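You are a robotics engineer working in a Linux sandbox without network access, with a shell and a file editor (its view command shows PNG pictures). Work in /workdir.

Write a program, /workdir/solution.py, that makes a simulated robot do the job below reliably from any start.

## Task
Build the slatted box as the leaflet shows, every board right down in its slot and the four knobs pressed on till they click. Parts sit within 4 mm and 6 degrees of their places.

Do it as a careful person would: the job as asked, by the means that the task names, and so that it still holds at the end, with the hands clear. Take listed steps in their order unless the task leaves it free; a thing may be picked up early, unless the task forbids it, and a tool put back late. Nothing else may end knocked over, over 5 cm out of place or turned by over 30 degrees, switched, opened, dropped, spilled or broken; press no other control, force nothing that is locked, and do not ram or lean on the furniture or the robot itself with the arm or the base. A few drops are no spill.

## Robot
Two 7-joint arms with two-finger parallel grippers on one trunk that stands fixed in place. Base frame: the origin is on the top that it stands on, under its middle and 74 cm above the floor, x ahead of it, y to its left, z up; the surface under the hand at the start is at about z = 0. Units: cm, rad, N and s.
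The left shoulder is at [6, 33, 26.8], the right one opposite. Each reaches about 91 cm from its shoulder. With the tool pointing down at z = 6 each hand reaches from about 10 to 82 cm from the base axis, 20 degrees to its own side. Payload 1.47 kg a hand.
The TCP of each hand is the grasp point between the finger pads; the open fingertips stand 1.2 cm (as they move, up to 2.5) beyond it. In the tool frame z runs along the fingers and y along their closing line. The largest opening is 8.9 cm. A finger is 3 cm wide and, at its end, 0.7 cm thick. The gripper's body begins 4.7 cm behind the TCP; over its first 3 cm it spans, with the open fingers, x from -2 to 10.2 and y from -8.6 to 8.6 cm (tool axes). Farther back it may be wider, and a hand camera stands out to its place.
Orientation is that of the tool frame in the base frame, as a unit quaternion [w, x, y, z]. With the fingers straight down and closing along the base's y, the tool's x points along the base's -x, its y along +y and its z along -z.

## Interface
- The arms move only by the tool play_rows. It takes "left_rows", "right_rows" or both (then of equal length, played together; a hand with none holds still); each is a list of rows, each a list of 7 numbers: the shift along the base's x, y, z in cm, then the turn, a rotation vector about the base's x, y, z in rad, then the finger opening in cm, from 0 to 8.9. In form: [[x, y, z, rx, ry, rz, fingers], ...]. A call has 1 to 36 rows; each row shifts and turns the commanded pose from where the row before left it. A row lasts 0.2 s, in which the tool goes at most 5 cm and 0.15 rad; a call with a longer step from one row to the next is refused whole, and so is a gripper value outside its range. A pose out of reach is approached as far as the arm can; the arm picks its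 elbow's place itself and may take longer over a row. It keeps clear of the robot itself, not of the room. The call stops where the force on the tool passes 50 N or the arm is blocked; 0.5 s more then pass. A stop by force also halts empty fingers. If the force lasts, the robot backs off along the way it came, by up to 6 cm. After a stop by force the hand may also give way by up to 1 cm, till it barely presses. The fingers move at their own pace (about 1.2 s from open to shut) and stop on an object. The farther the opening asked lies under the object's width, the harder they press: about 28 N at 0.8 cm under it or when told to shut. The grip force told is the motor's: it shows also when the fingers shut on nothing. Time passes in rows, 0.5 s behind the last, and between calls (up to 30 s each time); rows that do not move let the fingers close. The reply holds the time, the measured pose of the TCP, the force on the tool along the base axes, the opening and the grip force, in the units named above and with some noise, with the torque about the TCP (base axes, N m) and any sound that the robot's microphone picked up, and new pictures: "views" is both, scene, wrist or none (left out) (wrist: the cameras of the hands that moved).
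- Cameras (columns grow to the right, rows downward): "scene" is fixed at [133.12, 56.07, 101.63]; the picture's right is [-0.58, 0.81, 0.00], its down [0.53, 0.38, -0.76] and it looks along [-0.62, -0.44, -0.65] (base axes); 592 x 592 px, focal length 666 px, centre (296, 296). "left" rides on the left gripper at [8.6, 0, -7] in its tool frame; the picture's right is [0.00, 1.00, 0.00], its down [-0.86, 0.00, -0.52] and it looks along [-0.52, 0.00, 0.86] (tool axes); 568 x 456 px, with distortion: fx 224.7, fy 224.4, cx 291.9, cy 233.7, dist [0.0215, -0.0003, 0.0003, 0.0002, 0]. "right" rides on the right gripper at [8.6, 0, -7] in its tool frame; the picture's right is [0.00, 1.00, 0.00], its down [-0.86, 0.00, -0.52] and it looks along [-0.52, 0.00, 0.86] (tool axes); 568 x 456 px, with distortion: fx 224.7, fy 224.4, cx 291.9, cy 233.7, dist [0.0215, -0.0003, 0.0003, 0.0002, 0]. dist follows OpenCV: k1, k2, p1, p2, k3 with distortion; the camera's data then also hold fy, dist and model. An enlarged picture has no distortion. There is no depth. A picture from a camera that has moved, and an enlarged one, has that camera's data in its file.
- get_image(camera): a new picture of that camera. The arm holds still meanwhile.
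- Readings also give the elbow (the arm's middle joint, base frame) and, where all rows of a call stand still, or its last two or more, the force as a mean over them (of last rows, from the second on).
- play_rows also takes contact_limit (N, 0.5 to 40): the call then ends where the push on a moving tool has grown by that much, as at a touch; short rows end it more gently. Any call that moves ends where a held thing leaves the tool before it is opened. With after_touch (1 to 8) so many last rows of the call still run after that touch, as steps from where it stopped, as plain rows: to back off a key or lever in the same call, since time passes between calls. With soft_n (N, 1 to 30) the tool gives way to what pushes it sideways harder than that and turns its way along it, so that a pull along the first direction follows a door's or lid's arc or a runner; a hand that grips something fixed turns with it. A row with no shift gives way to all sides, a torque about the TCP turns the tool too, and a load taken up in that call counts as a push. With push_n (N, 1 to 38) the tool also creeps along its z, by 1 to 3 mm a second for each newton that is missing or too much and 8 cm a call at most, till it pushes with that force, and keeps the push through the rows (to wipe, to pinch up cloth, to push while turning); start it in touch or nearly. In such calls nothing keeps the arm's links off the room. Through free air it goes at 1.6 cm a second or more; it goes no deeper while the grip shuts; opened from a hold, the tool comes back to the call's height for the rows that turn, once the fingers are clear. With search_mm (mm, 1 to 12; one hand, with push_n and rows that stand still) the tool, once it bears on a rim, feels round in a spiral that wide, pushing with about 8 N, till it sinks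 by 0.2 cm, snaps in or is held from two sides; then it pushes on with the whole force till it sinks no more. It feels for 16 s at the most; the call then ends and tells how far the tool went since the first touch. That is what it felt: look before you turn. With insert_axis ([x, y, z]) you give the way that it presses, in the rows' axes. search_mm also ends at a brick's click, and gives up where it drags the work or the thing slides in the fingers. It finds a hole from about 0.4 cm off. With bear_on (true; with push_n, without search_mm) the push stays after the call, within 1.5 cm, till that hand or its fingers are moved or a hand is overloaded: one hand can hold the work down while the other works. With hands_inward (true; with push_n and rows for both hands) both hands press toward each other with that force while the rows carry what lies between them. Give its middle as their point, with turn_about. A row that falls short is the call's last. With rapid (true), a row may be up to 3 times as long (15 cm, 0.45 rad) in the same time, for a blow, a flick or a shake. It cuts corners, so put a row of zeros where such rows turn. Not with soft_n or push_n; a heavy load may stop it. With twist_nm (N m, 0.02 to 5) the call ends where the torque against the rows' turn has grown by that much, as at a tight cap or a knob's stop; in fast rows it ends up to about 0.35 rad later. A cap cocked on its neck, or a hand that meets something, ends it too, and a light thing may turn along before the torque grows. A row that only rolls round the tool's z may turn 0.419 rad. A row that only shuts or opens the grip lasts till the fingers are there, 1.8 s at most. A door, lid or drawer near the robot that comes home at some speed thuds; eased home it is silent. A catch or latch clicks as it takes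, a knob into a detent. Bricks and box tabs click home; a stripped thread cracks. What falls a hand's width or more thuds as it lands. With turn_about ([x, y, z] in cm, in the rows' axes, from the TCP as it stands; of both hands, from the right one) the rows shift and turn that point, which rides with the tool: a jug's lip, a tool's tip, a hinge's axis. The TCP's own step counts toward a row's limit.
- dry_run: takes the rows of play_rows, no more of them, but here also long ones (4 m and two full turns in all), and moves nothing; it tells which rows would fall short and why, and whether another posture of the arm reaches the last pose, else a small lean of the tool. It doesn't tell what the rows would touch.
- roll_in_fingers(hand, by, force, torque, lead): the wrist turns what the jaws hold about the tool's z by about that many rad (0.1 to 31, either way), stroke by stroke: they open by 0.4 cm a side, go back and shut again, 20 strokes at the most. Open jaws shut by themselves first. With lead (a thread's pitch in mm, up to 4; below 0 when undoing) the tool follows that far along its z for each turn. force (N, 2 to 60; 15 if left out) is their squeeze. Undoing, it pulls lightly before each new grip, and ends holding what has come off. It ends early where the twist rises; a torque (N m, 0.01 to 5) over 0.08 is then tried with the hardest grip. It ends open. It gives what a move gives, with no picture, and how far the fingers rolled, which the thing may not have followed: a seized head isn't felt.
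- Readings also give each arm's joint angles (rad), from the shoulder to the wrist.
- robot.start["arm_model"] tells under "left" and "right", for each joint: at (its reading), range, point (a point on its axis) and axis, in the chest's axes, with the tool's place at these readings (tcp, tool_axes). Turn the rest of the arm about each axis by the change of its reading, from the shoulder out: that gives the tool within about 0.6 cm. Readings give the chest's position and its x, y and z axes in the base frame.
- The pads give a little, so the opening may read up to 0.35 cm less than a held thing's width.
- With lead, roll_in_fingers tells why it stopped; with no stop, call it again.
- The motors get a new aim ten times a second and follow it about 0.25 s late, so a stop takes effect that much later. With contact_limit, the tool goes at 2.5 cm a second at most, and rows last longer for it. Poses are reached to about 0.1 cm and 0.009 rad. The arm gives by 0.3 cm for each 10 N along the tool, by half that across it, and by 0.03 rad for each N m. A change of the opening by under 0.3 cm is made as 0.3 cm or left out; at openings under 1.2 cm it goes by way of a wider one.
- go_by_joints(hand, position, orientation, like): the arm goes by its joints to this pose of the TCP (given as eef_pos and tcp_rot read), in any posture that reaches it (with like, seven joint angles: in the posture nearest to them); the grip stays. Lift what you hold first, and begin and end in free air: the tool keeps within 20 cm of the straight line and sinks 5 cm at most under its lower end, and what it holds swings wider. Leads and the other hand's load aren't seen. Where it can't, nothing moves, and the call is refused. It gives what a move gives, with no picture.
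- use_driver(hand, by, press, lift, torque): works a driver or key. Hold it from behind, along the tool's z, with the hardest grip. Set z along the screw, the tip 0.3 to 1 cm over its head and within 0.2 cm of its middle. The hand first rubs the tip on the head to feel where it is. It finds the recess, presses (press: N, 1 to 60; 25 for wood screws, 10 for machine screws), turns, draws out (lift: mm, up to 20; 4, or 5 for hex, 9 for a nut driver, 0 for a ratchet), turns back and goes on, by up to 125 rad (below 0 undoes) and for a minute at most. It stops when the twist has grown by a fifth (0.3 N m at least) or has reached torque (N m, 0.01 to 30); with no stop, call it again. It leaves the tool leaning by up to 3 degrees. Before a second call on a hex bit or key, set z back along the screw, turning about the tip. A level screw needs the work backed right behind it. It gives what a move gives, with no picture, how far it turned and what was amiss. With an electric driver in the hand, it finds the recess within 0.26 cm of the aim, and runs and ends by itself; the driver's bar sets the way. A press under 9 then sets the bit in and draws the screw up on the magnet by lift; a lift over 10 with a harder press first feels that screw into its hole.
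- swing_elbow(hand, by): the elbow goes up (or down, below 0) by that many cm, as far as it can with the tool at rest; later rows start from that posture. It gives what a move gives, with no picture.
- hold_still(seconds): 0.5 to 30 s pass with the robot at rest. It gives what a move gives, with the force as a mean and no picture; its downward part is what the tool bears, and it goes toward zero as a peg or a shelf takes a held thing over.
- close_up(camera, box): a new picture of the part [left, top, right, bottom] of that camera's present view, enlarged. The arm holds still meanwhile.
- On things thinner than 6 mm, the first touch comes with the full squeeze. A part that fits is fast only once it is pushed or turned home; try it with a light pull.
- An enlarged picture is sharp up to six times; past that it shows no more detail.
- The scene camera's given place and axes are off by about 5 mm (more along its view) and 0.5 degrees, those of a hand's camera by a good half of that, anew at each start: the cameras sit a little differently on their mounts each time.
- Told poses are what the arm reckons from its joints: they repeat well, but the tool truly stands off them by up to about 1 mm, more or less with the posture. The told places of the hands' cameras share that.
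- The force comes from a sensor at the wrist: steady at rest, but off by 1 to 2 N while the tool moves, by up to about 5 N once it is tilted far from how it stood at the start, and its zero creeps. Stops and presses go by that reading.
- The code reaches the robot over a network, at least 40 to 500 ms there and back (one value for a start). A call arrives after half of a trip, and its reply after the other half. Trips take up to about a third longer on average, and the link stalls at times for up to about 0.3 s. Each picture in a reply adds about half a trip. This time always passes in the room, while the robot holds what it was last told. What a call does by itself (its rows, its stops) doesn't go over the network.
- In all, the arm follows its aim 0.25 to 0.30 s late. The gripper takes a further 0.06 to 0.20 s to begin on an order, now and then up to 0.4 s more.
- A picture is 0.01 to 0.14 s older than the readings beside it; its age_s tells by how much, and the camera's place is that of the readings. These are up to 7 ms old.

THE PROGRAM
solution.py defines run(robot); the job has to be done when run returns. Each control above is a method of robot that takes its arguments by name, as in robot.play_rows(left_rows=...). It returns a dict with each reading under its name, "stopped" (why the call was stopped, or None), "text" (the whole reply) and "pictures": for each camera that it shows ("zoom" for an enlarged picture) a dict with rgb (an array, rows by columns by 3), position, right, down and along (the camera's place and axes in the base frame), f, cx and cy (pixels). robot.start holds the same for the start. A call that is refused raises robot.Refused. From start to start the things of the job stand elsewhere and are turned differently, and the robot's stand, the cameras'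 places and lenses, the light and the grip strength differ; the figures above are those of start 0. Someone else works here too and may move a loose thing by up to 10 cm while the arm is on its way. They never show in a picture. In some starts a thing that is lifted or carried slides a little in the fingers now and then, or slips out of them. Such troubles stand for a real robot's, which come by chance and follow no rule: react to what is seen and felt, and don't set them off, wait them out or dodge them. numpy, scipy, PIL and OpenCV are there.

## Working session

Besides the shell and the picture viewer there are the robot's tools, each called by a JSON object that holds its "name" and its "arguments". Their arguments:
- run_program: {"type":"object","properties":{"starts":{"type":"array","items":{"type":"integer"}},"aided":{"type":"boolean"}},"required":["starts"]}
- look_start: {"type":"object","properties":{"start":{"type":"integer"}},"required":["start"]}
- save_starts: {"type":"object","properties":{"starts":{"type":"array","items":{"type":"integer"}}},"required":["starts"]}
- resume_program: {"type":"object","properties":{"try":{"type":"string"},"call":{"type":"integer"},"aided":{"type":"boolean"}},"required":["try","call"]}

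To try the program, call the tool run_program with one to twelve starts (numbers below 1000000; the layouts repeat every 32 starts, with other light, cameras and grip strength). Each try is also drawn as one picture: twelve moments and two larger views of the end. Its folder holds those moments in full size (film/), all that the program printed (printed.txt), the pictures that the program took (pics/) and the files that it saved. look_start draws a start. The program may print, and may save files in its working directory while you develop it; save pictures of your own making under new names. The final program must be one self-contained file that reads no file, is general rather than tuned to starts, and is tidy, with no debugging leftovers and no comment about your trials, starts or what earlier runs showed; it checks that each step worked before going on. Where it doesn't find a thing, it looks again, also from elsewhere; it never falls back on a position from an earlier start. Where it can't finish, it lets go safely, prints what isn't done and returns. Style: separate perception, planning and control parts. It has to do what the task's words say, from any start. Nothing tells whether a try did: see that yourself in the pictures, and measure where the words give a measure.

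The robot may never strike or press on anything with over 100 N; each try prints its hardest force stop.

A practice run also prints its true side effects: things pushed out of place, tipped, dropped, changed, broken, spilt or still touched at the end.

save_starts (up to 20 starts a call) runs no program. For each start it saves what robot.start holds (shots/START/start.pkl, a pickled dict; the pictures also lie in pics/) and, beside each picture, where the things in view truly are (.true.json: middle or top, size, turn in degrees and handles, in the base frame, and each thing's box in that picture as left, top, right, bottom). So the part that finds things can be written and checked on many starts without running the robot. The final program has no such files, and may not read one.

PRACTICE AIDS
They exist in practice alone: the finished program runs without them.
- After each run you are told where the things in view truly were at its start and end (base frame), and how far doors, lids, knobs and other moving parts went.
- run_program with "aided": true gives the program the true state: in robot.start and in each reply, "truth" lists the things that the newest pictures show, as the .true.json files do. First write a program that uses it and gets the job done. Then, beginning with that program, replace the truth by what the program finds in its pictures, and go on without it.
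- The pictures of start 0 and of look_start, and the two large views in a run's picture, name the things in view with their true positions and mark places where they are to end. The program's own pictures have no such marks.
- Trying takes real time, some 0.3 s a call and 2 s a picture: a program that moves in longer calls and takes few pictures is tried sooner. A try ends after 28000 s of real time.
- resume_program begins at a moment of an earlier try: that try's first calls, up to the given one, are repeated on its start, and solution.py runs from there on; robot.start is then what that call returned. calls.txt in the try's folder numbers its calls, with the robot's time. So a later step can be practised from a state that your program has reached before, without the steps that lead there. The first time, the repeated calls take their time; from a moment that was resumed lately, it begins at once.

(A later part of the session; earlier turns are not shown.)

```bash
cd /workdir; cat src/a_geometry.py src/b_kit.py
```

```text
"""Builds the slatted box: posts, divider, end boards, green slats, cream slats, knobs.

Lengths are in cm, angles in degrees unless said otherwise; poses are 4x4 matrices in the base frame.
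The parts of this file: geometry, the kit, perception, planning, control, the job.
"""
import itertools
from contextlib import suppress
from dataclasses import dataclass, replace
from functools import cached_property, lru_cache

import cv2
import numpy as np
from scipy.ndimage import gaussian_filter1d
from scipy.spatial import ConvexHull
from scipy.spatial.distance import cdist
from scipy.spatial.transform import Rotation


# ======================================================================================================
# Geometry
# ======================================================================================================

def wrap(angle):
    return (angle + 180.0) % 360.0 - 180.0


def unit(vector):
    return vector / np.linalg.norm(vector)


def frame(position=(0, 0, 0), yaw=0.0, pitch=0.0, roll=0.0):
    pose = np.eye(4)
    pose[:3, :3] = Rotation.from_euler("ZYX", [yaw, pitch, roll], degrees=True).as_matrix()
    pose[:3, 3] = position
    return pose


def small_motion(step):
    """The pose of a shift step[:3] and a turn step[3:] (a rotation vector, rad)."""
    pose = np.eye(4)
    pose[:3, :3] = Rotation.from_rotvec(step[3:]).as_matrix()
    pose[:3, 3] = step[:3]
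    return pose


def inverse(pose):
    return np.linalg.inv(pose)


def apply(pose, points):
    return np.asarray(points, float) @ pose[:3, :3].T + pose[:3, 3]


def shifted(pose, shift):
    moved = pose.copy()
    moved[:3, 3] += shift
    return moved


def at_height(pose, z):
    return shifted(pose, (0, 0, z - pose[2, 3]))


def yaw_of(pose):
    return np.degrees(np.arctan2(pose[1, 0], pose[0, 0]))


def lean_of(pose):
    return np.degrees(np.arccos(np.clip(pose[2, 2], -1, 1)))


def step_between(first, second):
    """The shift and the turn (a rotation vector, rad), in the base's axes, from one pose to another."""
    return np.r_[(second - first)[:3, 3], Rotation.from_matrix(second[:3, :3] @ first[:3, :3].T).as_rotvec()]


def is_near(first, second, distance, angle):
    step = step_between(first, second)
    return np.linalg.norm(step[:3]) < distance and np.degrees(np.linalg.norm(step[3:])) < angle


def stepped(pose, step):
    moved = shifted(pose, step[:3])
    moved[:3, :3] = Rotation.from_rotvec(step[3:]).as_matrix() @ pose[:3, :3]
    return moved


def tool_pose(position, heading, tilt=0.0, roll=0.0):
    """The tool pointing down with its camera toward `heading`, the fingers tilted that way and rolled across it."""
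    return frame(position, heading, roll=roll) @ frame(pitch=-tilt, roll=180.0)


def heading_of(tool):
    return np.degrees(np.arctan2(tool[0, 1], -tool[1, 1]))


def tilt_of(tool):
    return np.degrees(np.arctan2(tool[2, 0], -tool[2, 2]))


def roll_of(tool):
    return np.degrees(np.arcsin(np.clip(-tool[2, 1], -1, 1)))


class Solid:
    """A convex body of one colour; its skin is a set of points spread over it."""

    def __init__(self, corners, colour):
        hull = ConvexHull(np.asarray(corners, float))
        self.corners = hull.points[hull.vertices]
        self.planes = np.unique(np.round(hull.equations, 6), axis=0)
        self.colour = colour
        self.centre = (self.corners.min(0) + self.corners.max(0)) / 2
        self.radius = np.linalg.norm(self.corners - self.centre, axis=1).max()
        ribs = {tuple(sorted(pair)) for face in hull.simplices for pair in itertools.combinations(face, 2)}
        skin = np.vstack([np.linspace(a, b, 2 + int(np.linalg.norm(b - a) / 0.6))
                          for a, b in hull.points[sorted(ribs)]])
        self.skin = skin[np.unique(np.round(skin / 0.4), axis=0, return_index=True)[1]]

    @property
    def marks(self):
        """Points just under the skin, which show in its colour even if the body is a little off."""
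        return self.skin + 0.35 * np.tanh(self.centre - self.skin)

    def distance(self, points):
        """How far points lie outside the nearest face; below zero inside."""
        return (points @ self.planes[:, :3].T + self.planes[:, 3]).max(1)

    def entry(self, origin, rays):
        """How far unit rays go from the origin till they meet the body; infinite where they miss it."""
        depth = np.full(len(rays), np.inf)
        offset = self.centre - origin
        near = np.flatnonzero(offset @ offset - np.maximum(rays @ offset, 0) ** 2 <= self.radius ** 2)
        if len(near):
            slope = rays[near] @ self.planes[:, :3].T
            slope[np.abs(slope) < 1e-9] = 1e-9
            reach = -(self.planes[:, :3] @ origin + self.planes[:, 3]) / slope
            enter = np.where(slope < 0, reach, -np.inf).max(1)
            leave = np.where(slope > 0, reach, np.inf).min(1)
            depth[near] = np.where((enter < leave) & (enter > 0), enter, np.inf)
        return depth


def block(xs, ys, zs, colour, top_bevel=0.0):
    corners = [(x, y, z) for x in xs for y in ys for z in (zs[0], zs[1] - top_bevel)]
    corners += [(x, y, zs[1]) for x in (xs[0] + top_bevel, xs[1] - top_bevel)
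                for y in (ys[0] + top_bevel, ys[1] - top_bevel)]
    return Solid(corners, colour)


def turned(profile, colour, sides=24):
    """A body of revolution about z from (radius, z) pairs."""
    angles = np.linspace(0, 2 * np.pi, sides, endpoint=False)
    return Solid([(r * np.cos(a), r * np.sin(a), z) for r, z in profile for a in angles], colour)


def plank(outline, colour, thickness=0.7, bevel=0.15):
    """A board in the xz plane with bevelled edges, from its convex outline (counter-clockwise)."""
    outline = np.asarray(outline, float)
    along = np.roll(outline, -1, 0) - outline
    inward = np.column_stack([-along[:, 1], along[:, 0]]) / np.linalg.norm(along, axis=1)[:, None]
    before = np.roll(inward, 1, 0)
    face = outline + bevel * (inward + before) / (1 + (inward * before).sum(1))[:, None]
    return Solid([(x, side * y, z) for ring, y in ((outline, thickness / 2 - bevel), (face, thickness / 2))
                  for x, z in ring for side in (-1, 1)], colour)


def clipped_rectangle(xs, zs, cut):
    (x0, x1), (z0, z1) = xs, zs
    return [(x0 + cut, z0), (x1 - cut, z0), (x1, z0 + cut), (x1, z1 - cut),
            (x1 - cut, z1), (x0 + cut, z1), (x0, z1 - cut), (x0, z0 + cut)]


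# ======================================================================================================
# The kit: shapes of the parts (origin under the middle, x along them) and their places in the box
# ======================================================================================================

FLOOR_TOP = 1.8
MORTISE_X, MORTISE_Y = 10.7, 6.2
GROOVE_OFFSET = 0.28          # the grooves lie this far outward of the middle of a post
POST_TENON, POST_TOP, PIN_TOP = 1.2, 10.6, 11.5
POST_LENGTH = POST_TOP - POST_TENON
DIVIDER_TENON = 1.2
BOARD_HEIGHT, SLAT_HEIGHT, THICKNESS = 9.2, 4.6, 0.7
CORNERS = ((-1, -1, 0), (1, -1, 90), (1, 1, 180), (-1, 1, 270))   # with the yaw that faces the grooves in


def post_shape(grooved):
    sections = [((-1.3, 1.3), (-1.3, 1.3))]
    if grooved:
        sections = [((-1.3, 0.6), (-1.3, 0.6)), ((-1.3, 1.3), (-1.3, -0.7)), ((-1.3, -0.7), (-1.3, 1.3)),
                    ((0.15, 1.3), (0.15, 1.3))]
    return [block(xs, ys, (POST_TENON, POST_TOP), "teal", 0.06) for xs, ys in sections] + [
        turned([(0.4, POST_TOP), (0.4, PIN_TOP - 0.12), (0.3, PIN_TOP)], "wood"),
        block((-0.69, 0.69), (-0.69, 0.69), (0, POST_TENON), "tenon")]


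def divider_shape():
    arc = [(4.7 + 1.2 * np.cos(a), 8.0 + 1.2 * np.sin(a)) for a in np.linspace(0, np.pi / 2, 6)]
    outline = [(-5.9, DIVIDER_TENON), (5.9, DIVIDER_TENON)] + arc + [(-x, z) for x, z in arc[::-1]]
    return [plank(outline, "mint"), block((-2.97, 2.97), (-0.33, 0.33), (0, DIVIDER_TENON), "mint")]


def end_board_shape():
    """The board round its hand hole."""
    stiles = [plank(clipped_rectangle(xs, (0, BOARD_HEIGHT), 0.4), "sage") for xs in ((-5.5, -2.75), (2.75, 5.5))]
    return stiles + [plank([(-5, low), (5, low), (5, high), (-5, high)], "sage")
                     for low, high in ((0, 5.6), (7.7, BOARD_HEIGHT))]


def slat_shape(colour):
    ears = [plank(clipped_rectangle(xs, (0, SLAT_HEIGHT), 0.38), colour) for xs in ((-10, -8.45), (8.45, 10))]
    return ears + [plank([(-9.5, 0.3), (9.5, 0.3), (9.5, 4.3), (-9.5, 4.3)], colour)]


def leaflet_shape():
    """The sheet on its stand (origin in the middle of its foot, x out of it) and the larger prints on it."""
    slope = np.radians(60)

    def on_sheet(outline, colour, layer=0.0):
        return Solid([(layer + lift - up * np.cos(slope), across, up * np.sin(slope))
                      for across, up in outline for lift in (0.05, 0.1)], colour)

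    def dot(across, up, radius):
        angles = np.linspace(0, 2 * np.pi, 10, endpoint=False)
        return on_sheet(zip(across + radius * np.cos(angles), up + radius * np.sin(angles)), "pink", 0.1)

    sheet = Solid([(x, y, z) for x, z in ((0, 0), (-15.3, 26.6), (-16.0, 26.2), (-0.8, 0)) for y in (-21.3, 21.3)], "plain")
    return [sheet, block((-17, 0), (-21.3, 21.3), (0, 0.5), "plain"),
            on_sheet([(8.05, 1.0), (19.0, 1.0), (19.0, 8.05), (8.05, 8.05)], "wood"),
            on_sheet([(-15.9, 25.1), (-8.8, 22.3), (-11.5, 18.9), (-18.6, 22.0)], "wood"),
            dot(-8.0, 8.65, 0.8), dot(-1.9, 8.4, 0.45), dot(-3.75, 6.3, 0.45), dot(3.5, 6.3, 0.45),
            *(dot(across, up, 0.6) for across in (8.85, 18.15) for up in (1.85, 7.2))]


SHAPES = {
    "floor": [block((-12.5, 12.5), (-8, 8), (0, FLOOR_TOP), "wood")],
    "post": post_shape(grooved=True),
    "divider": divider_shape(),
    "end board": end_board_shape(),
    "green slat": slat_shape("sage"),
    "cream slat": slat_shape("cream"),
    "knob": [turned([(1.45, 0), (1.45, 1.45), (1.08, 2.0), (0.5, 2.3)], "pink")],
    "post holder": [block((-5.2, 5.2), (-5.2, 5.2), (0, 2.2), "wood")],
    "board holder": [block((-5, 5), (-6, 6), (0, 2.4), "wood")],
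    "slat holder": [block((-6, 6), (-8, 8), (0, 2.4), "wood")],
    "leaflet": leaflet_shape(),
}

PLAIN_POST = post_shape(grooved=False)    # stands for a post whose grooves haven't been seen yet

# The holes of the floor board: middle and half sizes.
FLOOR_HOLES = [((sx * MORTISE_X, sy * MORTISE_Y), (0.735, 0.735)) for sx, sy, _ in CORNERS]
FLOOR_HOLES += [((0, 0), (0.39, 3.03))]


# How the parts come: for each holder the depth of its slots and what stands in them.
HOLDERS = {
    "post holder": (1.2, [("post", (x, y, 1.0)) for x in (-3.1, 3.1) for y in (-3.1, 3.1)]),
    "board holder": (1.6, [("end board", (0, -4.3, 0.8)), ("divider", (0, 0, 0.8)), ("end board", (0, 4.3, 0.8))]),
    "slat holder": (1.9, [("cream slat", (0, 6.3, 0.5)), ("green slat", (0, 2.1, 0.5)),
                          ("cream slat", (0, -2.1, 0.5)), ("green slat", (0, -6.3, 0.5))]),
}

# The leaflet's steps in their order: the kind of part, how deep it goes in, its places on the floor board.
STEPS = [
    ("post", POST_TENON,
     [frame((sx * MORTISE_X, sy * MORTISE_Y, FLOOR_TOP - POST_TENON), yaw) for sx, sy, yaw in CORNERS]),
    ("divider", DIVIDER_TENON, [frame((0, 0, FLOOR_TOP - DIVIDER_TENON), 90)]),
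    ("end board", POST_LENGTH, [frame((s * (MORTISE_X + GROOVE_OFFSET), 0, FLOOR_TOP), 90) for s in (-1, 1)]),
    ("green slat", POST_LENGTH, [frame((0, s * (MORTISE_Y + GROOVE_OFFSET), FLOOR_TOP)) for s in (-1, 1)]),
    ("cream slat", POST_LENGTH - SLAT_HEIGHT,
     [frame((0, s * (MORTISE_Y + GROOVE_OFFSET), FLOOR_TOP + SLAT_HEIGHT)) for s in (-1, 1)]),
    ("knob", PIN_TOP - POST_TOP,
     [frame((sx * MORTISE_X, sy * MORTISE_Y, FLOOR_TOP + POST_LENGTH)) for sx, sy, _ in CORNERS]),
]

# The turns about its upright axis that leave a part as it was.
SYMMETRY = {"post": (0,), "divider": (0, 180), "end board": (0, 180), "green slat": (0, 180),
            "cream slat": (0, 180), "knob": tuple(range(0, 360, 15))}
FITTING_TURNS = {**SYMMETRY, "post": (0, 90, 180, 270)}     # with which it goes into a slot at all


class Thing:
    """Something on the table or in a hand, and where it is believed to be; a part that has fallen has no seat."""

    def __init__(self, kind, pose, solids=None, seat=None):
        self.kind = kind
        self.pose = pose
        self.solids = solids or SHAPES[kind]
        self.seat = seat

    @property
    def position(self):
        return self.pose[:3, 3]

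    @property
    def middle(self):
        return apply(self.pose, (0, 0, self.height / 2))

    @property
    def height(self):
        return max(solid.corners[:, 2].max() for solid in self.solids)

    @property
    def support(self):
        """The holder or floor board that it stands in, if any."""
        return self.seat and self.seat.support

    def corners(self):
        return apply(self.pose, np.vstack([solid.corners for solid in self.solids]))

    def skin(self):
        return apply(self.pose, np.vstack([solid.skin for solid in self.solids]))

    def distance(self, points):
        local = apply(inverse(self.pose), points)
        return np.min([solid.distance(local) for solid in self.solids], axis=0)


@dataclass(eq=False)
class Seat:
    """A place for a part: in the frame of a support, or without one on the table."""
    kind: str
    place: np.ndarray
    support: Thing | None
    depth: float              # how deep the part goes in
    turns: tuple              # the turns with which it may go there

    @property
    def pose(self):
        return self.place if self.support is None else self.support.pose @ self.place


def table_seat(pose):
    return Seat("knob", pose, None, 0.0, SYMMETRY["knob"])


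def fingertip_reach(opening):
    """How far the fingertips stand beyond the TCP; the fingers swing on 5.5 cm links."""
    return np.sqrt(5.5 ** 2 - (opening / 2 - 0.89) ** 2) - 3.0


@lru_cache(None)
def hand_shape(opening):
    """The gripper with its camera and wrist, in the tool frame."""
    tip, inner = fingertip_reach(opening), opening / 2
    solids = [Solid([(x * depth, y * width, z) for depth, width, z in ((2.1, 5.0, -4.7), (3.8, 5.6, -14))
                     for x in (-1, 1) for y in (-1, 1)], "hand"),
              turned([(4.5, -14), (6.0, -20), (6.0, -32)], "hand", sides=10),
              block((-7, -3), (-2.5, 2.5), (-16, -10), "hand")]
    for side in (-1, 1):
        solids += [block((-1.62, 1.62), sorted((side * inner, side * (inner + 0.72))), (tip - 4.6, tip), "hand"),
                   block((-1.1, 1.1), sorted((side * inner, side * (inner + 1.42))), (tip - 4.6, tip - 1.25), "hand"),
                   Solid([(x, side * y, z) for x in (-1.75, 1.75)
                          for y, z in ((inner, tip - 4), (inner + 1.9, tip - 4), (inner + 4.4, tip - 6.2),
                                       (max(inner + 4.4, 6.8), -6.5), (5, -9), (1, -7), (inner, tip - 6))], "hand")]
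    return solids


CAMERA_HOUSING = block((6.9, 10.7), (-1.8, 1.8), (-12, -6.0), "hand")
```

```bash
cd /workdir; head -c 29000 src/c_perception.py
```

```text
# ======================================================================================================
# Perception: shapes are found by their colours, then laid onto the edges in the pictures
# ======================================================================================================

# The hue of each paint as (log R/G, log B/G), with the table taken as white.
HUES = {"plain": (0.0, 0.0), "wood": (0.21, -0.32), "teal": (-0.22, -0.05), "sage": (-0.20, -0.18),
        "mint": (-0.41, -0.27), "cream": (0.06, -0.15), "pink": (0.43, 0.11)}
PAINTS = set(HUES) - {"plain"}
EDGE_STEP = 4.0               # pixels between the points at which an outline is checked

# How far a pose may be off, as three shifts (cm) and three turns (rad) in its own axes.
ON_TABLE = (2.0, 2.0, 0.08, 0.003, 0.003, 0.2)
ON_MOUNT = (0.3, 0.3, 0.3, 0.006, 0.006, 0.006)
IN_SLOT = (0.25, 0.08, 0.05, 0.015, 0.004, 0.015)
IN_HAND = (0.2, 0.04, 0.4, 0.004, 0.05, 0.004)
LET_GO = (0.1, 0.1, 0.4, 0.01, 0.015, 0.01)
FALLEN = (0.7, 0.7, 0.7, 0.15, 0.15, 0.15)
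AS_FOUND = (0.2, 0.2, 0.2, 0.02, 0.02, 0.02)
FLAT = (2.0, 2.0, 0.02, 0.001, 0.001, 0.2)
FIXED = (1e-6,) * 6
SWELL = 0.02                  # by which all edges in a picture may show too far out or in


@dataclass
class Camera:
    """What has been learnt about a camera: how it truly sits on its mount, and its colour cast."""
    mount: np.ndarray
    cast: np.ndarray | None = None


class View:
    """An undistorted picture and where it was taken from; `blockers` stand in front of the lens."""

    def __init__(self, camera, picture, blockers=()):
        self.camera, self.blockers = camera, list(blockers)
        self.rgb = picture["rgb"].astype(np.float32)
        self.focal = picture["f"]
        self.centre = np.array([picture["cx"], picture["cy"]]) - 0.5
        self.told = np.eye(4)
        self.told[:3] = np.column_stack([picture[key] for key in ("right", "down", "along", "position")])

    @property
    def pose(self):
        return self.told @ self.camera.mount

    def project(self, points):
        """The pixels and the depths of points."""
        local = apply(inverse(self.pose), points)
        return self.centre + self.focal * local[..., :2] / np.maximum(local[..., 2:], 0.1), local[..., 2]

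    def rays(self, pixels):
        rays = np.column_stack([(pixels - self.centre) / self.focal, np.ones(len(pixels))]) @ self.pose[:3, :3].T
        return rays / np.linalg.norm(rays, axis=1)[:, None]

    def contains(self, pixels, margin=4):
        return ((pixels > margin) & (pixels < np.array(self.rgb.shape[1::-1]) - margin)).all(-1)

    def trace(self, pixels, scene):
        """For each pixel the distance, the thing and the colour that ought to show there."""
        rays = self.rays(pixels)
        distance = np.full(len(rays), np.inf)
        owner, colour = np.full(len(rays), None), np.full(len(rays), "plain", object)
        for thing in [*scene, *self.blockers]:
            into = inverse(thing.pose)
            origin, local_rays = apply(into, self.pose[:3, 3]), rays @ into[:3, :3].T
            for solid in thing.solids:
                entry = solid.entry(origin, local_rays)
                nearer = entry < distance
                distance[nearer], owner[nearer], colour[nearer] = entry[nearer], thing, solid.colour
        return distance, owner, colour

    def mask_without(self, things):
        """Zero where these things show, one elsewhere."""
        mask = np.ones(self.rgb.shape[:2], np.float32)
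        for thing in things:
            for solid in thing.solids:
                pixels, depth = self.project(apply(thing.pose, solid.skin))
                if (depth > 1).sum() > 2:
                    cv2.fillConvexPoly(mask, cv2.convexHull(pixels[depth > 1].astype(np.int32)), 0)
        return cv2.erode(mask, np.ones((5, 5)))

    @cached_property
    def hue(self):
        level = np.log(cv2.GaussianBlur(self.rgb, (0, 0), 0.9) + 4)
        hue = level[..., [0, 2]] - level[..., [1]]
        if self.camera.cast is None:
            table = self.project(np.mgrid[40:70, -45:45, 0:1].reshape(3, -1).T)[0]
            table = table[self.contains(table)][None]
            brightness = sample(level[..., 1], table)[0]
            self.camera.cast = np.median(sample(hue, table)[0][brightness > np.percentile(brightness, 30)], axis=0)
        return hue - self.camera.cast

    @cached_property
    def likeness(self):
        """For each paint, how likely each pixel is to show it."""
        odds = {paint: (1 + (hue_gap(self.hue, paint) / 0.11) ** 2) ** -4 for paint in HUES}
        total = sum(odds.values()) + 1e-4
        return {paint: (value / total).astype(np.float32) for paint, value in odds.items()}


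def hue_gap(hues, paint):
    """How far hues lie from a paint's, which deepens in the shade."""
    pure = np.array(HUES[paint], np.float32)
    shade = np.clip(hues @ pure / (pure @ pure + 1e-9), 0.85, 1.5)
    return np.linalg.norm(hues - shade[..., None] * pure, axis=-1)


def sample(image, pixels):
    return cv2.remap(np.ascontiguousarray(image), pixels.astype(np.float32), None, cv2.INTER_LINEAR,
                     borderMode=cv2.BORDER_REPLICATE)


def walk_round(view, ring):
    """Points at even steps of pixels round a closed line, and its outward normals in the picture."""
    pixels, depth = view.project(ring)
    sides = np.roll(pixels, -1, 0) - pixels
    lengths = np.linalg.norm(sides, axis=1) + 1e-9
    ends = np.cumsum(lengths)
    stations = np.arange(EDGE_STEP / 2, ends[-1], EDGE_STEP)
    side = np.searchsorted(ends, stations)
    share = 1 - (ends[side] - stations) / lengths[side]
    after = (side + 1) % len(ring)
    share = share * depth[side] / (share * depth[side] + (1 - share) * depth[after])
    points = ring[side] + share[:, None] * (ring[after] - ring[side])
    sense = np.sign(cv2.contourArea(pixels.astype(np.float32), oriented=True))
    return points, sense * np.column_stack([sides[side, 1], -sides[side, 0]]) / lengths[side, None]


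@dataclass
class Edge:
    """A stretch of a thing's outline in a view."""
    points: np.ndarray
    normals: np.ndarray       # outward, in the picture
    paint: str                # within it, or "hole"
    backdrop: np.ndarray      # the hues beyond it


def outline(view, thing, scene):
    """The edges of a thing that ought to show in a view."""
    loops = []
    for solid in thing.solids:
        corners = apply(thing.pose, solid.corners)
        pixels, depth = view.project(corners)
        if solid.colour in PAINTS and depth.min() > 1:
            loops.append((corners[cv2.convexHull(pixels.astype(np.float32), returnPoints=False)[:, 0]], solid.colour))
    if thing.kind == "floor" and loops:
        square = np.array([(-1, -1), (1, -1), (1, 1), (-1, 1)])
        loops += [(apply(thing.pose, np.column_stack([middle + square * half, [FLOOR_TOP] * 4])), "hole")
                  for middle, half in FLOOR_HOLES]
    for ring, paint in loops:
        points, normals = walk_round(view, ring)
        inside = view.contains(view.project(points)[0], margin=6)
        points, normals = points[inside], normals[inside]
        if len(points):
            pixels = view.project(points)[0]
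            traced = view.trace(np.vstack([pixels - 1.5 * normals, pixels + 3 * normals]), scene)
            (_, beyond), (owner, neighbour), (within, without) = (np.split(values, 2) for values in traced)
            if paint == "hole":
                shows = (owner == thing) & (neighbour == thing)
            else:
                shows = (owner == thing) & (within == paint) & (without != paint) & (without != "hand")
                shows &= beyond > np.linalg.norm(points - view.pose[:3, 3], axis=1) - 1.0
            if shows.any():
                backdrop = np.array([HUES.get(colour, HUES["plain"]) for colour in without[shows]])
                yield Edge(points[shows], normals[shows], paint, backdrop)


def find_edge(view, edge, reach):
    """Where, within `reach` along the normals, the paint really ends: the pixels, and whether it does."""
    pixels, depth = view.project(edge.points)
    span = np.clip(reach * view.focal / depth, 2.5, 60)[:, None]
    steps = np.arange(-int(span.max()) - 6, int(span.max()) + 7)
    lines = pixels[:, None] + steps[None, :, None] * edge.normals[:, None]
    profile = sample(view.rgb, lines)
    slope = gaussian_filter1d(profile, 0.9, axis=1, order=1)
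    contrast = np.linalg.norm(slope, axis=2) / (gaussian_filter1d(profile.mean(2), 2.0, axis=1) + 40)
    if edge.paint == "hole":
        wooden = 1 - hue_gap(sample(view.hue, lines), "wood") / 0.3
        ending = np.roll(wooden, -3, axis=1) * (slope.sum(2) > 0)
    else:
        gap = hue_gap(sample(view.hue, lines), edge.paint) / (hue_gap(edge.backdrop, edge.paint)[:, None] + 0.02)
        match = gaussian_filter1d(np.maximum(1 - gap, 0), 0.8, axis=1)
        ending = np.roll(match, 3, axis=1) - np.roll(match, -3, axis=1)
    peaks = (contrast >= np.roll(contrast, 1, axis=1)) & (contrast >= np.roll(contrast, -1, axis=1))
    usable = peaks & (np.abs(steps) <= span) & (ending > 0.25) & (contrast > 0.025) & view.contains(lines)
    merit = np.where(usable, ending * np.sqrt(contrast) / (1 + (steps / span) ** 2), 0)
    rows, best = np.arange(len(pixels)), np.clip(merit.argmax(1), 1, len(steps) - 2)
    before, at, after = (contrast[rows, best + k] for k in (-1, 0, 1))
    exact = steps[best] + np.clip(0.5 * (before - after) / np.minimum(before - 2 * at + after, -1e-9), -0.5, 0.5)
    return pixels + exact[:, None] * edge.normals, merit.max(1) > 0


def fit(views, things, scene, spread, reach=1.0, pivot=None, calibrate=False):
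    """Moves things as one body, about the pivot or the first of them, till their outlines meet the edges.

    With `calibrate` the views' camera is moved on its mount as well.
    """
    start = (things[0].pose if pivot is None else pivot).copy()
    relative = [inverse(start) @ thing.pose for thing in things]
    camera = views[0].camera
    mount, body, state = camera.mount, start, np.zeros(12 + len(views))
    stiffness = np.r_[spread, ON_MOUNT if calibrate else FIXED, [SWELL] * len(views)] ** -2.0
    for span in np.geomspace(reach, 0.12, 3 + int(3 * reach)):
        matches = []
        for view, thing in itertools.product(views, things):
            for edge in outline(view, thing, scene):
                targets, found = find_edge(view, edge, span)
                matches.append((view, apply(inverse(body), edge.points[found]), edge.normals[found], targets[found]))
        for _ in range(4):
            curvature, gradient = np.diag(stiffness), stiffness * state
            for view, points, normals, targets in matches:
                into_view = inverse(view.pose) @ body
                local = apply(into_view, points)
                pixel = local[:, 2] / view.focal
                swell = np.tile([other is view for other in views], (len(points), 1))
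                miss = (normals * (view.centre + local[:, :2] / pixel[:, None] - targets)).sum(1) * pixel
                miss += swell @ state[12:]
                pull = np.column_stack([normals, -(normals * local[:, :2]).sum(1) / local[:, 2]])
                own_pull = pull @ into_view[:3, :3]
                slopes = np.hstack([own_pull, np.cross(points, own_pull), -pull, -np.cross(local, pull), swell])
                weights = 2 * pixel / (0.025 ** 2 + (0.3 * pixel) ** 2) / (1 + (miss / (span / 3 + pixel / 2)) ** 2) ** 2
                curvature = curvature + slopes.T @ (weights[:, None] * slopes)
                gradient = gradient + slopes.T @ (weights * miss)
            state = state - np.linalg.solve(curvature, gradient)
            body = start @ small_motion(state[:6])
            if calibrate:
                camera.mount = mount @ small_motion(state[6:12])
        for thing, place in zip(things, relative):
            thing.pose = body @ place


def outline_met(views, things, scene):
    """How many cm of the things' outlines ought to show in the views, and how many of them do."""
    due = met = 0.0
    for view, thing in itertools.product(views, things):
        for edge in outline(view, thing, scene):
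            lengths = EDGE_STEP * view.project(edge.points)[1] / view.focal
            due, met = due + lengths.sum(), met + lengths[find_edge(view, edge, 0.12)[1]].sum()
    return due, met


def agreement(views, things, scene):
    """The share of the things' outlines that the views bear out; zero if too little of them shows."""
    due, met = outline_met(views, things, scene)
    return met / due if due > 2.0 else 0.0


def likely_poses(views, things, others, count):
    """The poses on the table of the first thing at which the things, as one body, best match their colours.

    Colours that the others account for are left out.
    """
    cell, margin = 0.5, 60
    grid = np.mgrid[15:85:cell, -70:70:cell].transpose(1, 2, 0)
    marks = [(point, solid.colour) for thing in things for solid in thing.solids if solid.colour in PAINTS
             for point in apply(inverse(things[0].pose) @ thing.pose, solid.marks)]
    marks = [marks[i] for i in np.random.default_rng(0).permutation(len(marks))[:200]]
    masks = [view.mask_without([*others, *view.blockers]) for view in views]

    @lru_cache(None)
    def layer(height, paint):
        total, seen = 0.06, 0.3
        for view, mask in zip(views, masks):
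            pixels, depth = view.project(np.dstack([grid, np.full(grid.shape[:2], height)]))
            shows = view.contains(pixels) * (depth > 1) * sample(mask, pixels)
            painted = 0.7 * view.likeness[paint] + 0.3 * (1 - view.likeness["plain"])
            total, seen = total + shows * sample(painted, pixels), seen + shows
        return np.pad((total / seen).astype(np.float32), margin)

    yaws = [0] if things[0].kind == "knob" else range(0, 360, 5)
    scores = np.zeros((len(yaws), *grid.shape[:2]), np.float32)
    for score, yaw in zip(scores, yaws):
        for (x, y, z), (_, colour) in zip(apply(frame(yaw=yaw), [point for point, _ in marks]), marks):
            i, j = margin + round(x / cell), margin + round(y / cell)
            score += layer(round(2 * z) / 2, colour)[i:i + grid.shape[0], j:j + grid.shape[1]]
    poses = []
    for _ in range(count):
        k, i, j = np.unravel_index(scores.argmax(), scores.shape)
        poses.append(frame([*grid[i, j], 0], yaws[k]))
        like = np.abs(wrap(np.array(yaws) - yaws[k])) < 25
        scores[like, max(i - 5, 0):i + 6, max(j - 5, 0):j + 6] = 0
    return poses


def paint_evidence(view, points, paint, others):
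    """How much a view speaks for a paint at points, or against it; zero where other things hide or explain it."""
    pixels = np.dstack(np.meshgrid(*(np.arange(0, size, 2) for size in view.rgb.shape[1::-1])))
    distance, owner, colour = view.trace(pixels.reshape(-1, 2), others)
    distance[(colour == paint) | [thing is not None and thing.kind == "leaflet" for thing in owner]] = 0
    telling = cv2.erode(np.minimum(distance, 1000).reshape(pixels.shape[:2]), np.ones((3, 3)))
    pixels, depth = view.project(points)
    shows = view.contains(pixels) & (depth > 1)
    shows &= np.linalg.norm(points - view.pose[:3, 3], axis=-1) < sample(telling, pixels / 2) + 0.5
    return shows * (sample(view.likeness[paint], pixels) - 0.4)


def likely_falls(views, part, others, count):
    """The poses, however turned, at which a part best fills the space where the views show its paint."""
    cell, low, shape = 0.5, np.array([10, -75, -0.25]), np.array([160, 300, 32])
    cells = low + cell * np.moveaxis(np.indices(shape), 0, -1)
    paint, middle = part.solids[0].colour, np.array([0, 0, part.height / 2])
    evidence = sum(paint_evidence(view, cells.reshape(shape[0], -1, 3), paint, others) for view in views)
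    evidence = evidence.reshape(shape)
    evidence[..., 0] = -1
    rng, swarm = np.random.default_rng(0), 400
    marks = rng.permutation(np.vstack([solid.marks for solid in part.solids if solid.colour == paint]))[:120] - middle

    def merit_of(middles, turns):
        points = middles[:, None] + marks @ turns.as_matrix().transpose(0, 2, 1)
        indices = np.clip(np.round((points - low) / cell).astype(int), 0, shape - 1)
        return evidence[tuple(indices.T)].mean(0)

    weights = np.maximum(evidence, 0).ravel() ** 4 + 1e-12
    middles = rng.choice(cells.reshape(-1, 3), swarm, p=weights / weights.sum())
    turns = Rotation.from_quat(rng.normal(size=(swarm, 4)))
    merits = merit_of(middles, turns)
    for boldness in np.geomspace(1, 0.03, 400):
        tried = (middles + rng.normal(0, 2.0 * boldness, (swarm, 3)),
                 Rotation.from_rotvec(rng.normal(0, 0.6 * boldness, (swarm, 3))) * turns)
        gains = merit_of(*tried) - merits
        better = gains > 0
        middles[better], turns[better], merits[better] = tried[0][better], tried[1][better], (merits + gains)[better]
    poses = []
    for best in np.argsort(-merits):
        pose = small_motion(np.r_[middles[best], turns[best].as_rotvec()]) @ frame(-middle)
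        if len(poses) < count and not any(is_near(pose @ frame(yaw=turn), other, 2.0, 25)
                                          for other in poses for turn in FITTING_TURNS[part.kind]):
            poses.append(pose)
    return poses


def carry_along(things, pose):
    """Moves things as one body so that the first comes to the pose."""
    motion = pose @ inverse(things[0].pose)
    for thing in things:
        thing.pose = motion @ thing.pose


def ranked(views, things, others, poses, spread):
    """Fits things as one body from each of these poses of the first: (agreement, fitted pose), best first."""
    before, scene, results = things[0].pose, [*things, *others], []
    for pose in poses:
        carry_along(things, pose)
        fit(views, things, scene, spread, reach=1.5)
        due, met = outline_met(views, things, scene)
        results.append((2 * met - due, met / max(due, 5.0), things[0].pose))
    carry_along(things, before)
    return [result[1:] for result in sorted(results, key=lambda result: -result[0])]


def locate(views, things, others, count=4):
    """Looks for things that stand together anywhere on the table: (agreement, pose of the first), best first."""
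    return ranked(views, things, others, likely_poses(views, things, others, count), ON_TABLE)


def groove_turn(view, post, scene):
    """By how much a post has to be turned for its grooves to be where they show; None if that isn't plain."""
    def shade(xs, ys):
        spots = apply(post.pose, [(x, y, POST_TOP) for x in xs for y in ys])
        pixels = view.project(spots)[0]
        shows = view.contains(pixels) & (view.trace(pixels, [t for t in scene if t is not post])[0]
                                         > np.linalg.norm(spots - view.pose[:3, 3], axis=1))
        return np.log(sample(view.rgb, pixels[None])[0] + 4) if shows.all() else None

    deep, across = np.linspace(0.8, 1.15, 3), np.linspace(-0.55, 0.0, 4)
    corners = shade((-1.1, -0.95, 0.95, 1.1), (-1.1, -0.95, 0.95, 1.1))
    merits = {}
    for turn, (sx, sy) in {0: (1, 1), 90: (-1, 1), 180: (-1, -1), -90: (1, -1)}.items():
        grooves = [shade(sx * deep, sy * across), shade(sx * across, sy * deep)]
        if corners is None or any(groove is None for groove in grooves):
            return None
        merits[turn] = min(np.median(np.linalg.norm(groove - np.median(corners, axis=0), axis=1)) for groove in grooves)
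    best, second = sorted(merits, key=merits.get, reverse=True)[:2]
    return best if merits[best] > 1.5 * merits[second] + 0.05 else None


def flattened(pose):
    return frame((*pose[:2, 3], 0), yaw_of(pose))


class Scene:
    """All that is known to be on the table or in a hand."""

    def __init__(self):
        self.things = []

    def of_kind(self, kind):
        return [thing for thing in self.things if thing.kind == kind]

    def group(self, thing):
        """The things that stand or move together with this one, the lowest first."""
        base = thing.support or thing
        return [base, *(other for other in self.things if other.support is base)]

    def apart_from(self, things):
        return [thing for thing in self.things if thing not in things]

    def discover(self, views, kind):
        """Takes note of the floor board, the leaflet or a holder with its parts, if the views show it."""
        base = Thing(kind, frame())
        depth, slots = HOLDERS.get(kind, (0, ()))
        group = [base, *(Thing(part, frame(place), PLAIN_POST if part == "post" else None,
                               Seat(part, frame(place), base, depth, FITTING_TURNS[part])) for part, place in slots)]
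        share, pose = locate(views, group, self.things)[0]
        if share > 0.55:
            carry_along(group, pose)
            self.things += group

    def discover_knobs(self, views):
        """Takes note of the knobs on the table that weren't known."""
        for share, pose in locate(views, [Thing("knob", frame())], self.things, count=10):
            if share > 0.7 and all(np.linalg.norm((pose - knob.pose)[:3, 3]) > 2 for knob in self.of_kind("knob")):
                self.things.append(Thing("knob", flattened(pose), seat=table_seat(flattened(pose))))

    def track(self, views, thing, reach=1.2):
        """Brings the pose of a thing and its group up to date; False if it isn't about where it was."""
        group = self.group(thing)
        before = group[0].pose
        carry_along(group, flattened(before))
        fit(views, group, self.things, ON_TABLE, reach)
        if agreement(views, group, self.things) > 0.65:
            return True
        carry_along(group, before)
        return False

    def relocate(self, views, thing):
        """Finds a thing and its group that have been moved; False if the views don't show them."""
        group = self.group(thing)
        poses = [pose for share, pose in locate(views, group, self.apart_from(group), count=6) if share > 0.65]
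        if poses:
            alike = [pose for pose in poses if np.linalg.norm((pose - poses[0])[:2, 3]) < 0.7]
            carry_along(group, min(alike, key=lambda pose: abs(yaw_of(inverse(group[0].pose) @ pose))))
        return bool(poses)

    def calibrate(self, views, floor):
        """Learns from views of the floor board how their camera sits on its mount; False if they disagree."""
        camera, before = views[0].camera, floor.pose
        floor.pose = flattened(before)
        fit(views, [floor], self.things, FLAT, reach=2.0, calibrate=True)
        if all(agreement([view], [floor], self.things) > 0.8 for view in views):
            return True
        camera.mount, floor.pose = np.eye(4), before
        return False

    def align(self, view, things, reach=0.8):
        """Corrects this one view by things whose poses are known; False if they don't show as they should."""
        known, view.camera = view.camera, replace(view.camera)
        fit([view], things, self.things, FIXED, reach, calibrate=True)
        if agreement([view], things, self.things) > 0.5:
            return True
        view.camera = known
        return False

    def follow_in_hand(self, views, part, tool):
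        """Corrects the pose of a part that may have slid or swung in the fingers."""
        held, results = inverse(tool) @ part.pose, []
        for swing in (0,) if part.kind == "knob" else (0, -10, 10, -22, 22, -36, 36, -50, 50):
            part.pose = tool @ frame(pitch=swing) @ held
            fit(views, [part], self.things, IN_HAND, reach=1.2, pivot=tool)
            results.append((agreement(views, [part], self.things) - 0.1 * bool(swing), part.pose))
            if results[-1][0] > 0.75:
                break
        share, pose = max(results, key=lambda result: result[0])
        part.pose = pose if share > 0.35 else tool @ held

    def find_seated(self, views, part, seat):
        """Takes note if a part that was lost just over this seat has dropped into it."""
        lost = part.pose
        if seat.support and np.linalg.norm((seat.pose - lost)[:2, 3]) < 4:
            turn = min(seat.turns, key=lambda turn: abs(wrap(yaw_of(inverse(seat.pose) @ lost) - turn)))
            part.pose = seat.pose @ frame(yaw=turn)
            if self.misfit(views, part) < 0.8:
                part.seat = seat
                return True
        part.pose = lost
        return False

    def find_fallen(self, views, part, least_share):
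        """Finds a part however it lies; False if the views don't show it."""
        others = self.apart_from([part])
        part.solids = PLAIN_POST if part.kind == "post" else part.solids
        share, pose = ranked(views, [part], others, likely_falls(views, part, others, 10), FALLEN)[0]
        if share < least_share:
            return False
        part.pose, part.seat = pose, None
        self.rest_on_table(part)
        if part.kind == "knob" and lean_of(part.pose) < 20 and part.position[2] < 0.8:
            part.pose = flattened(part.pose)
            part.seat = table_seat(part.pose)
        return True

    def refit(self, views, part):
        """Corrects the pose of a part that is in no seat; False if it doesn't show about there."""
        fit(views, [part], self.things, AS_FOUND)
        self.rest_on_table(part)
        return agreement(views, [part], self.things) > 0.5

    @staticmethod
    def rest_on_table(part):
        lowest = part.corners()[:, 2].min()
        if lowest < 0.3:
            part.pose = shifted(part.pose, (0, 0, -lowest))

    def read_grooves(self, view):
        for post in self.things:
            if post.solids is PLAIN_POST and post.seat:
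                turn = groove_turn(view, post, self.things)
                if turn is not None:
                    post.pose, post.solids = post.pose @ frame(yaw=turn), SHAPES["post"]

    def misfit(self, views, part):
        """How far a part shows from where it is believed to be; infinite if it doesn't show there."""
        believed, corners = part.pose, part.corners()
        fit(views, [part], self.things, LET_GO, reach=1.0)
        share, shifts = agreement(views, [part], self.things), part.corners() - corners
        part.pose = believed
        return max(np.linalg.norm(shifts.mean(0)), shifts[:, 2].max()) if share > 0.55 else np.inf
```

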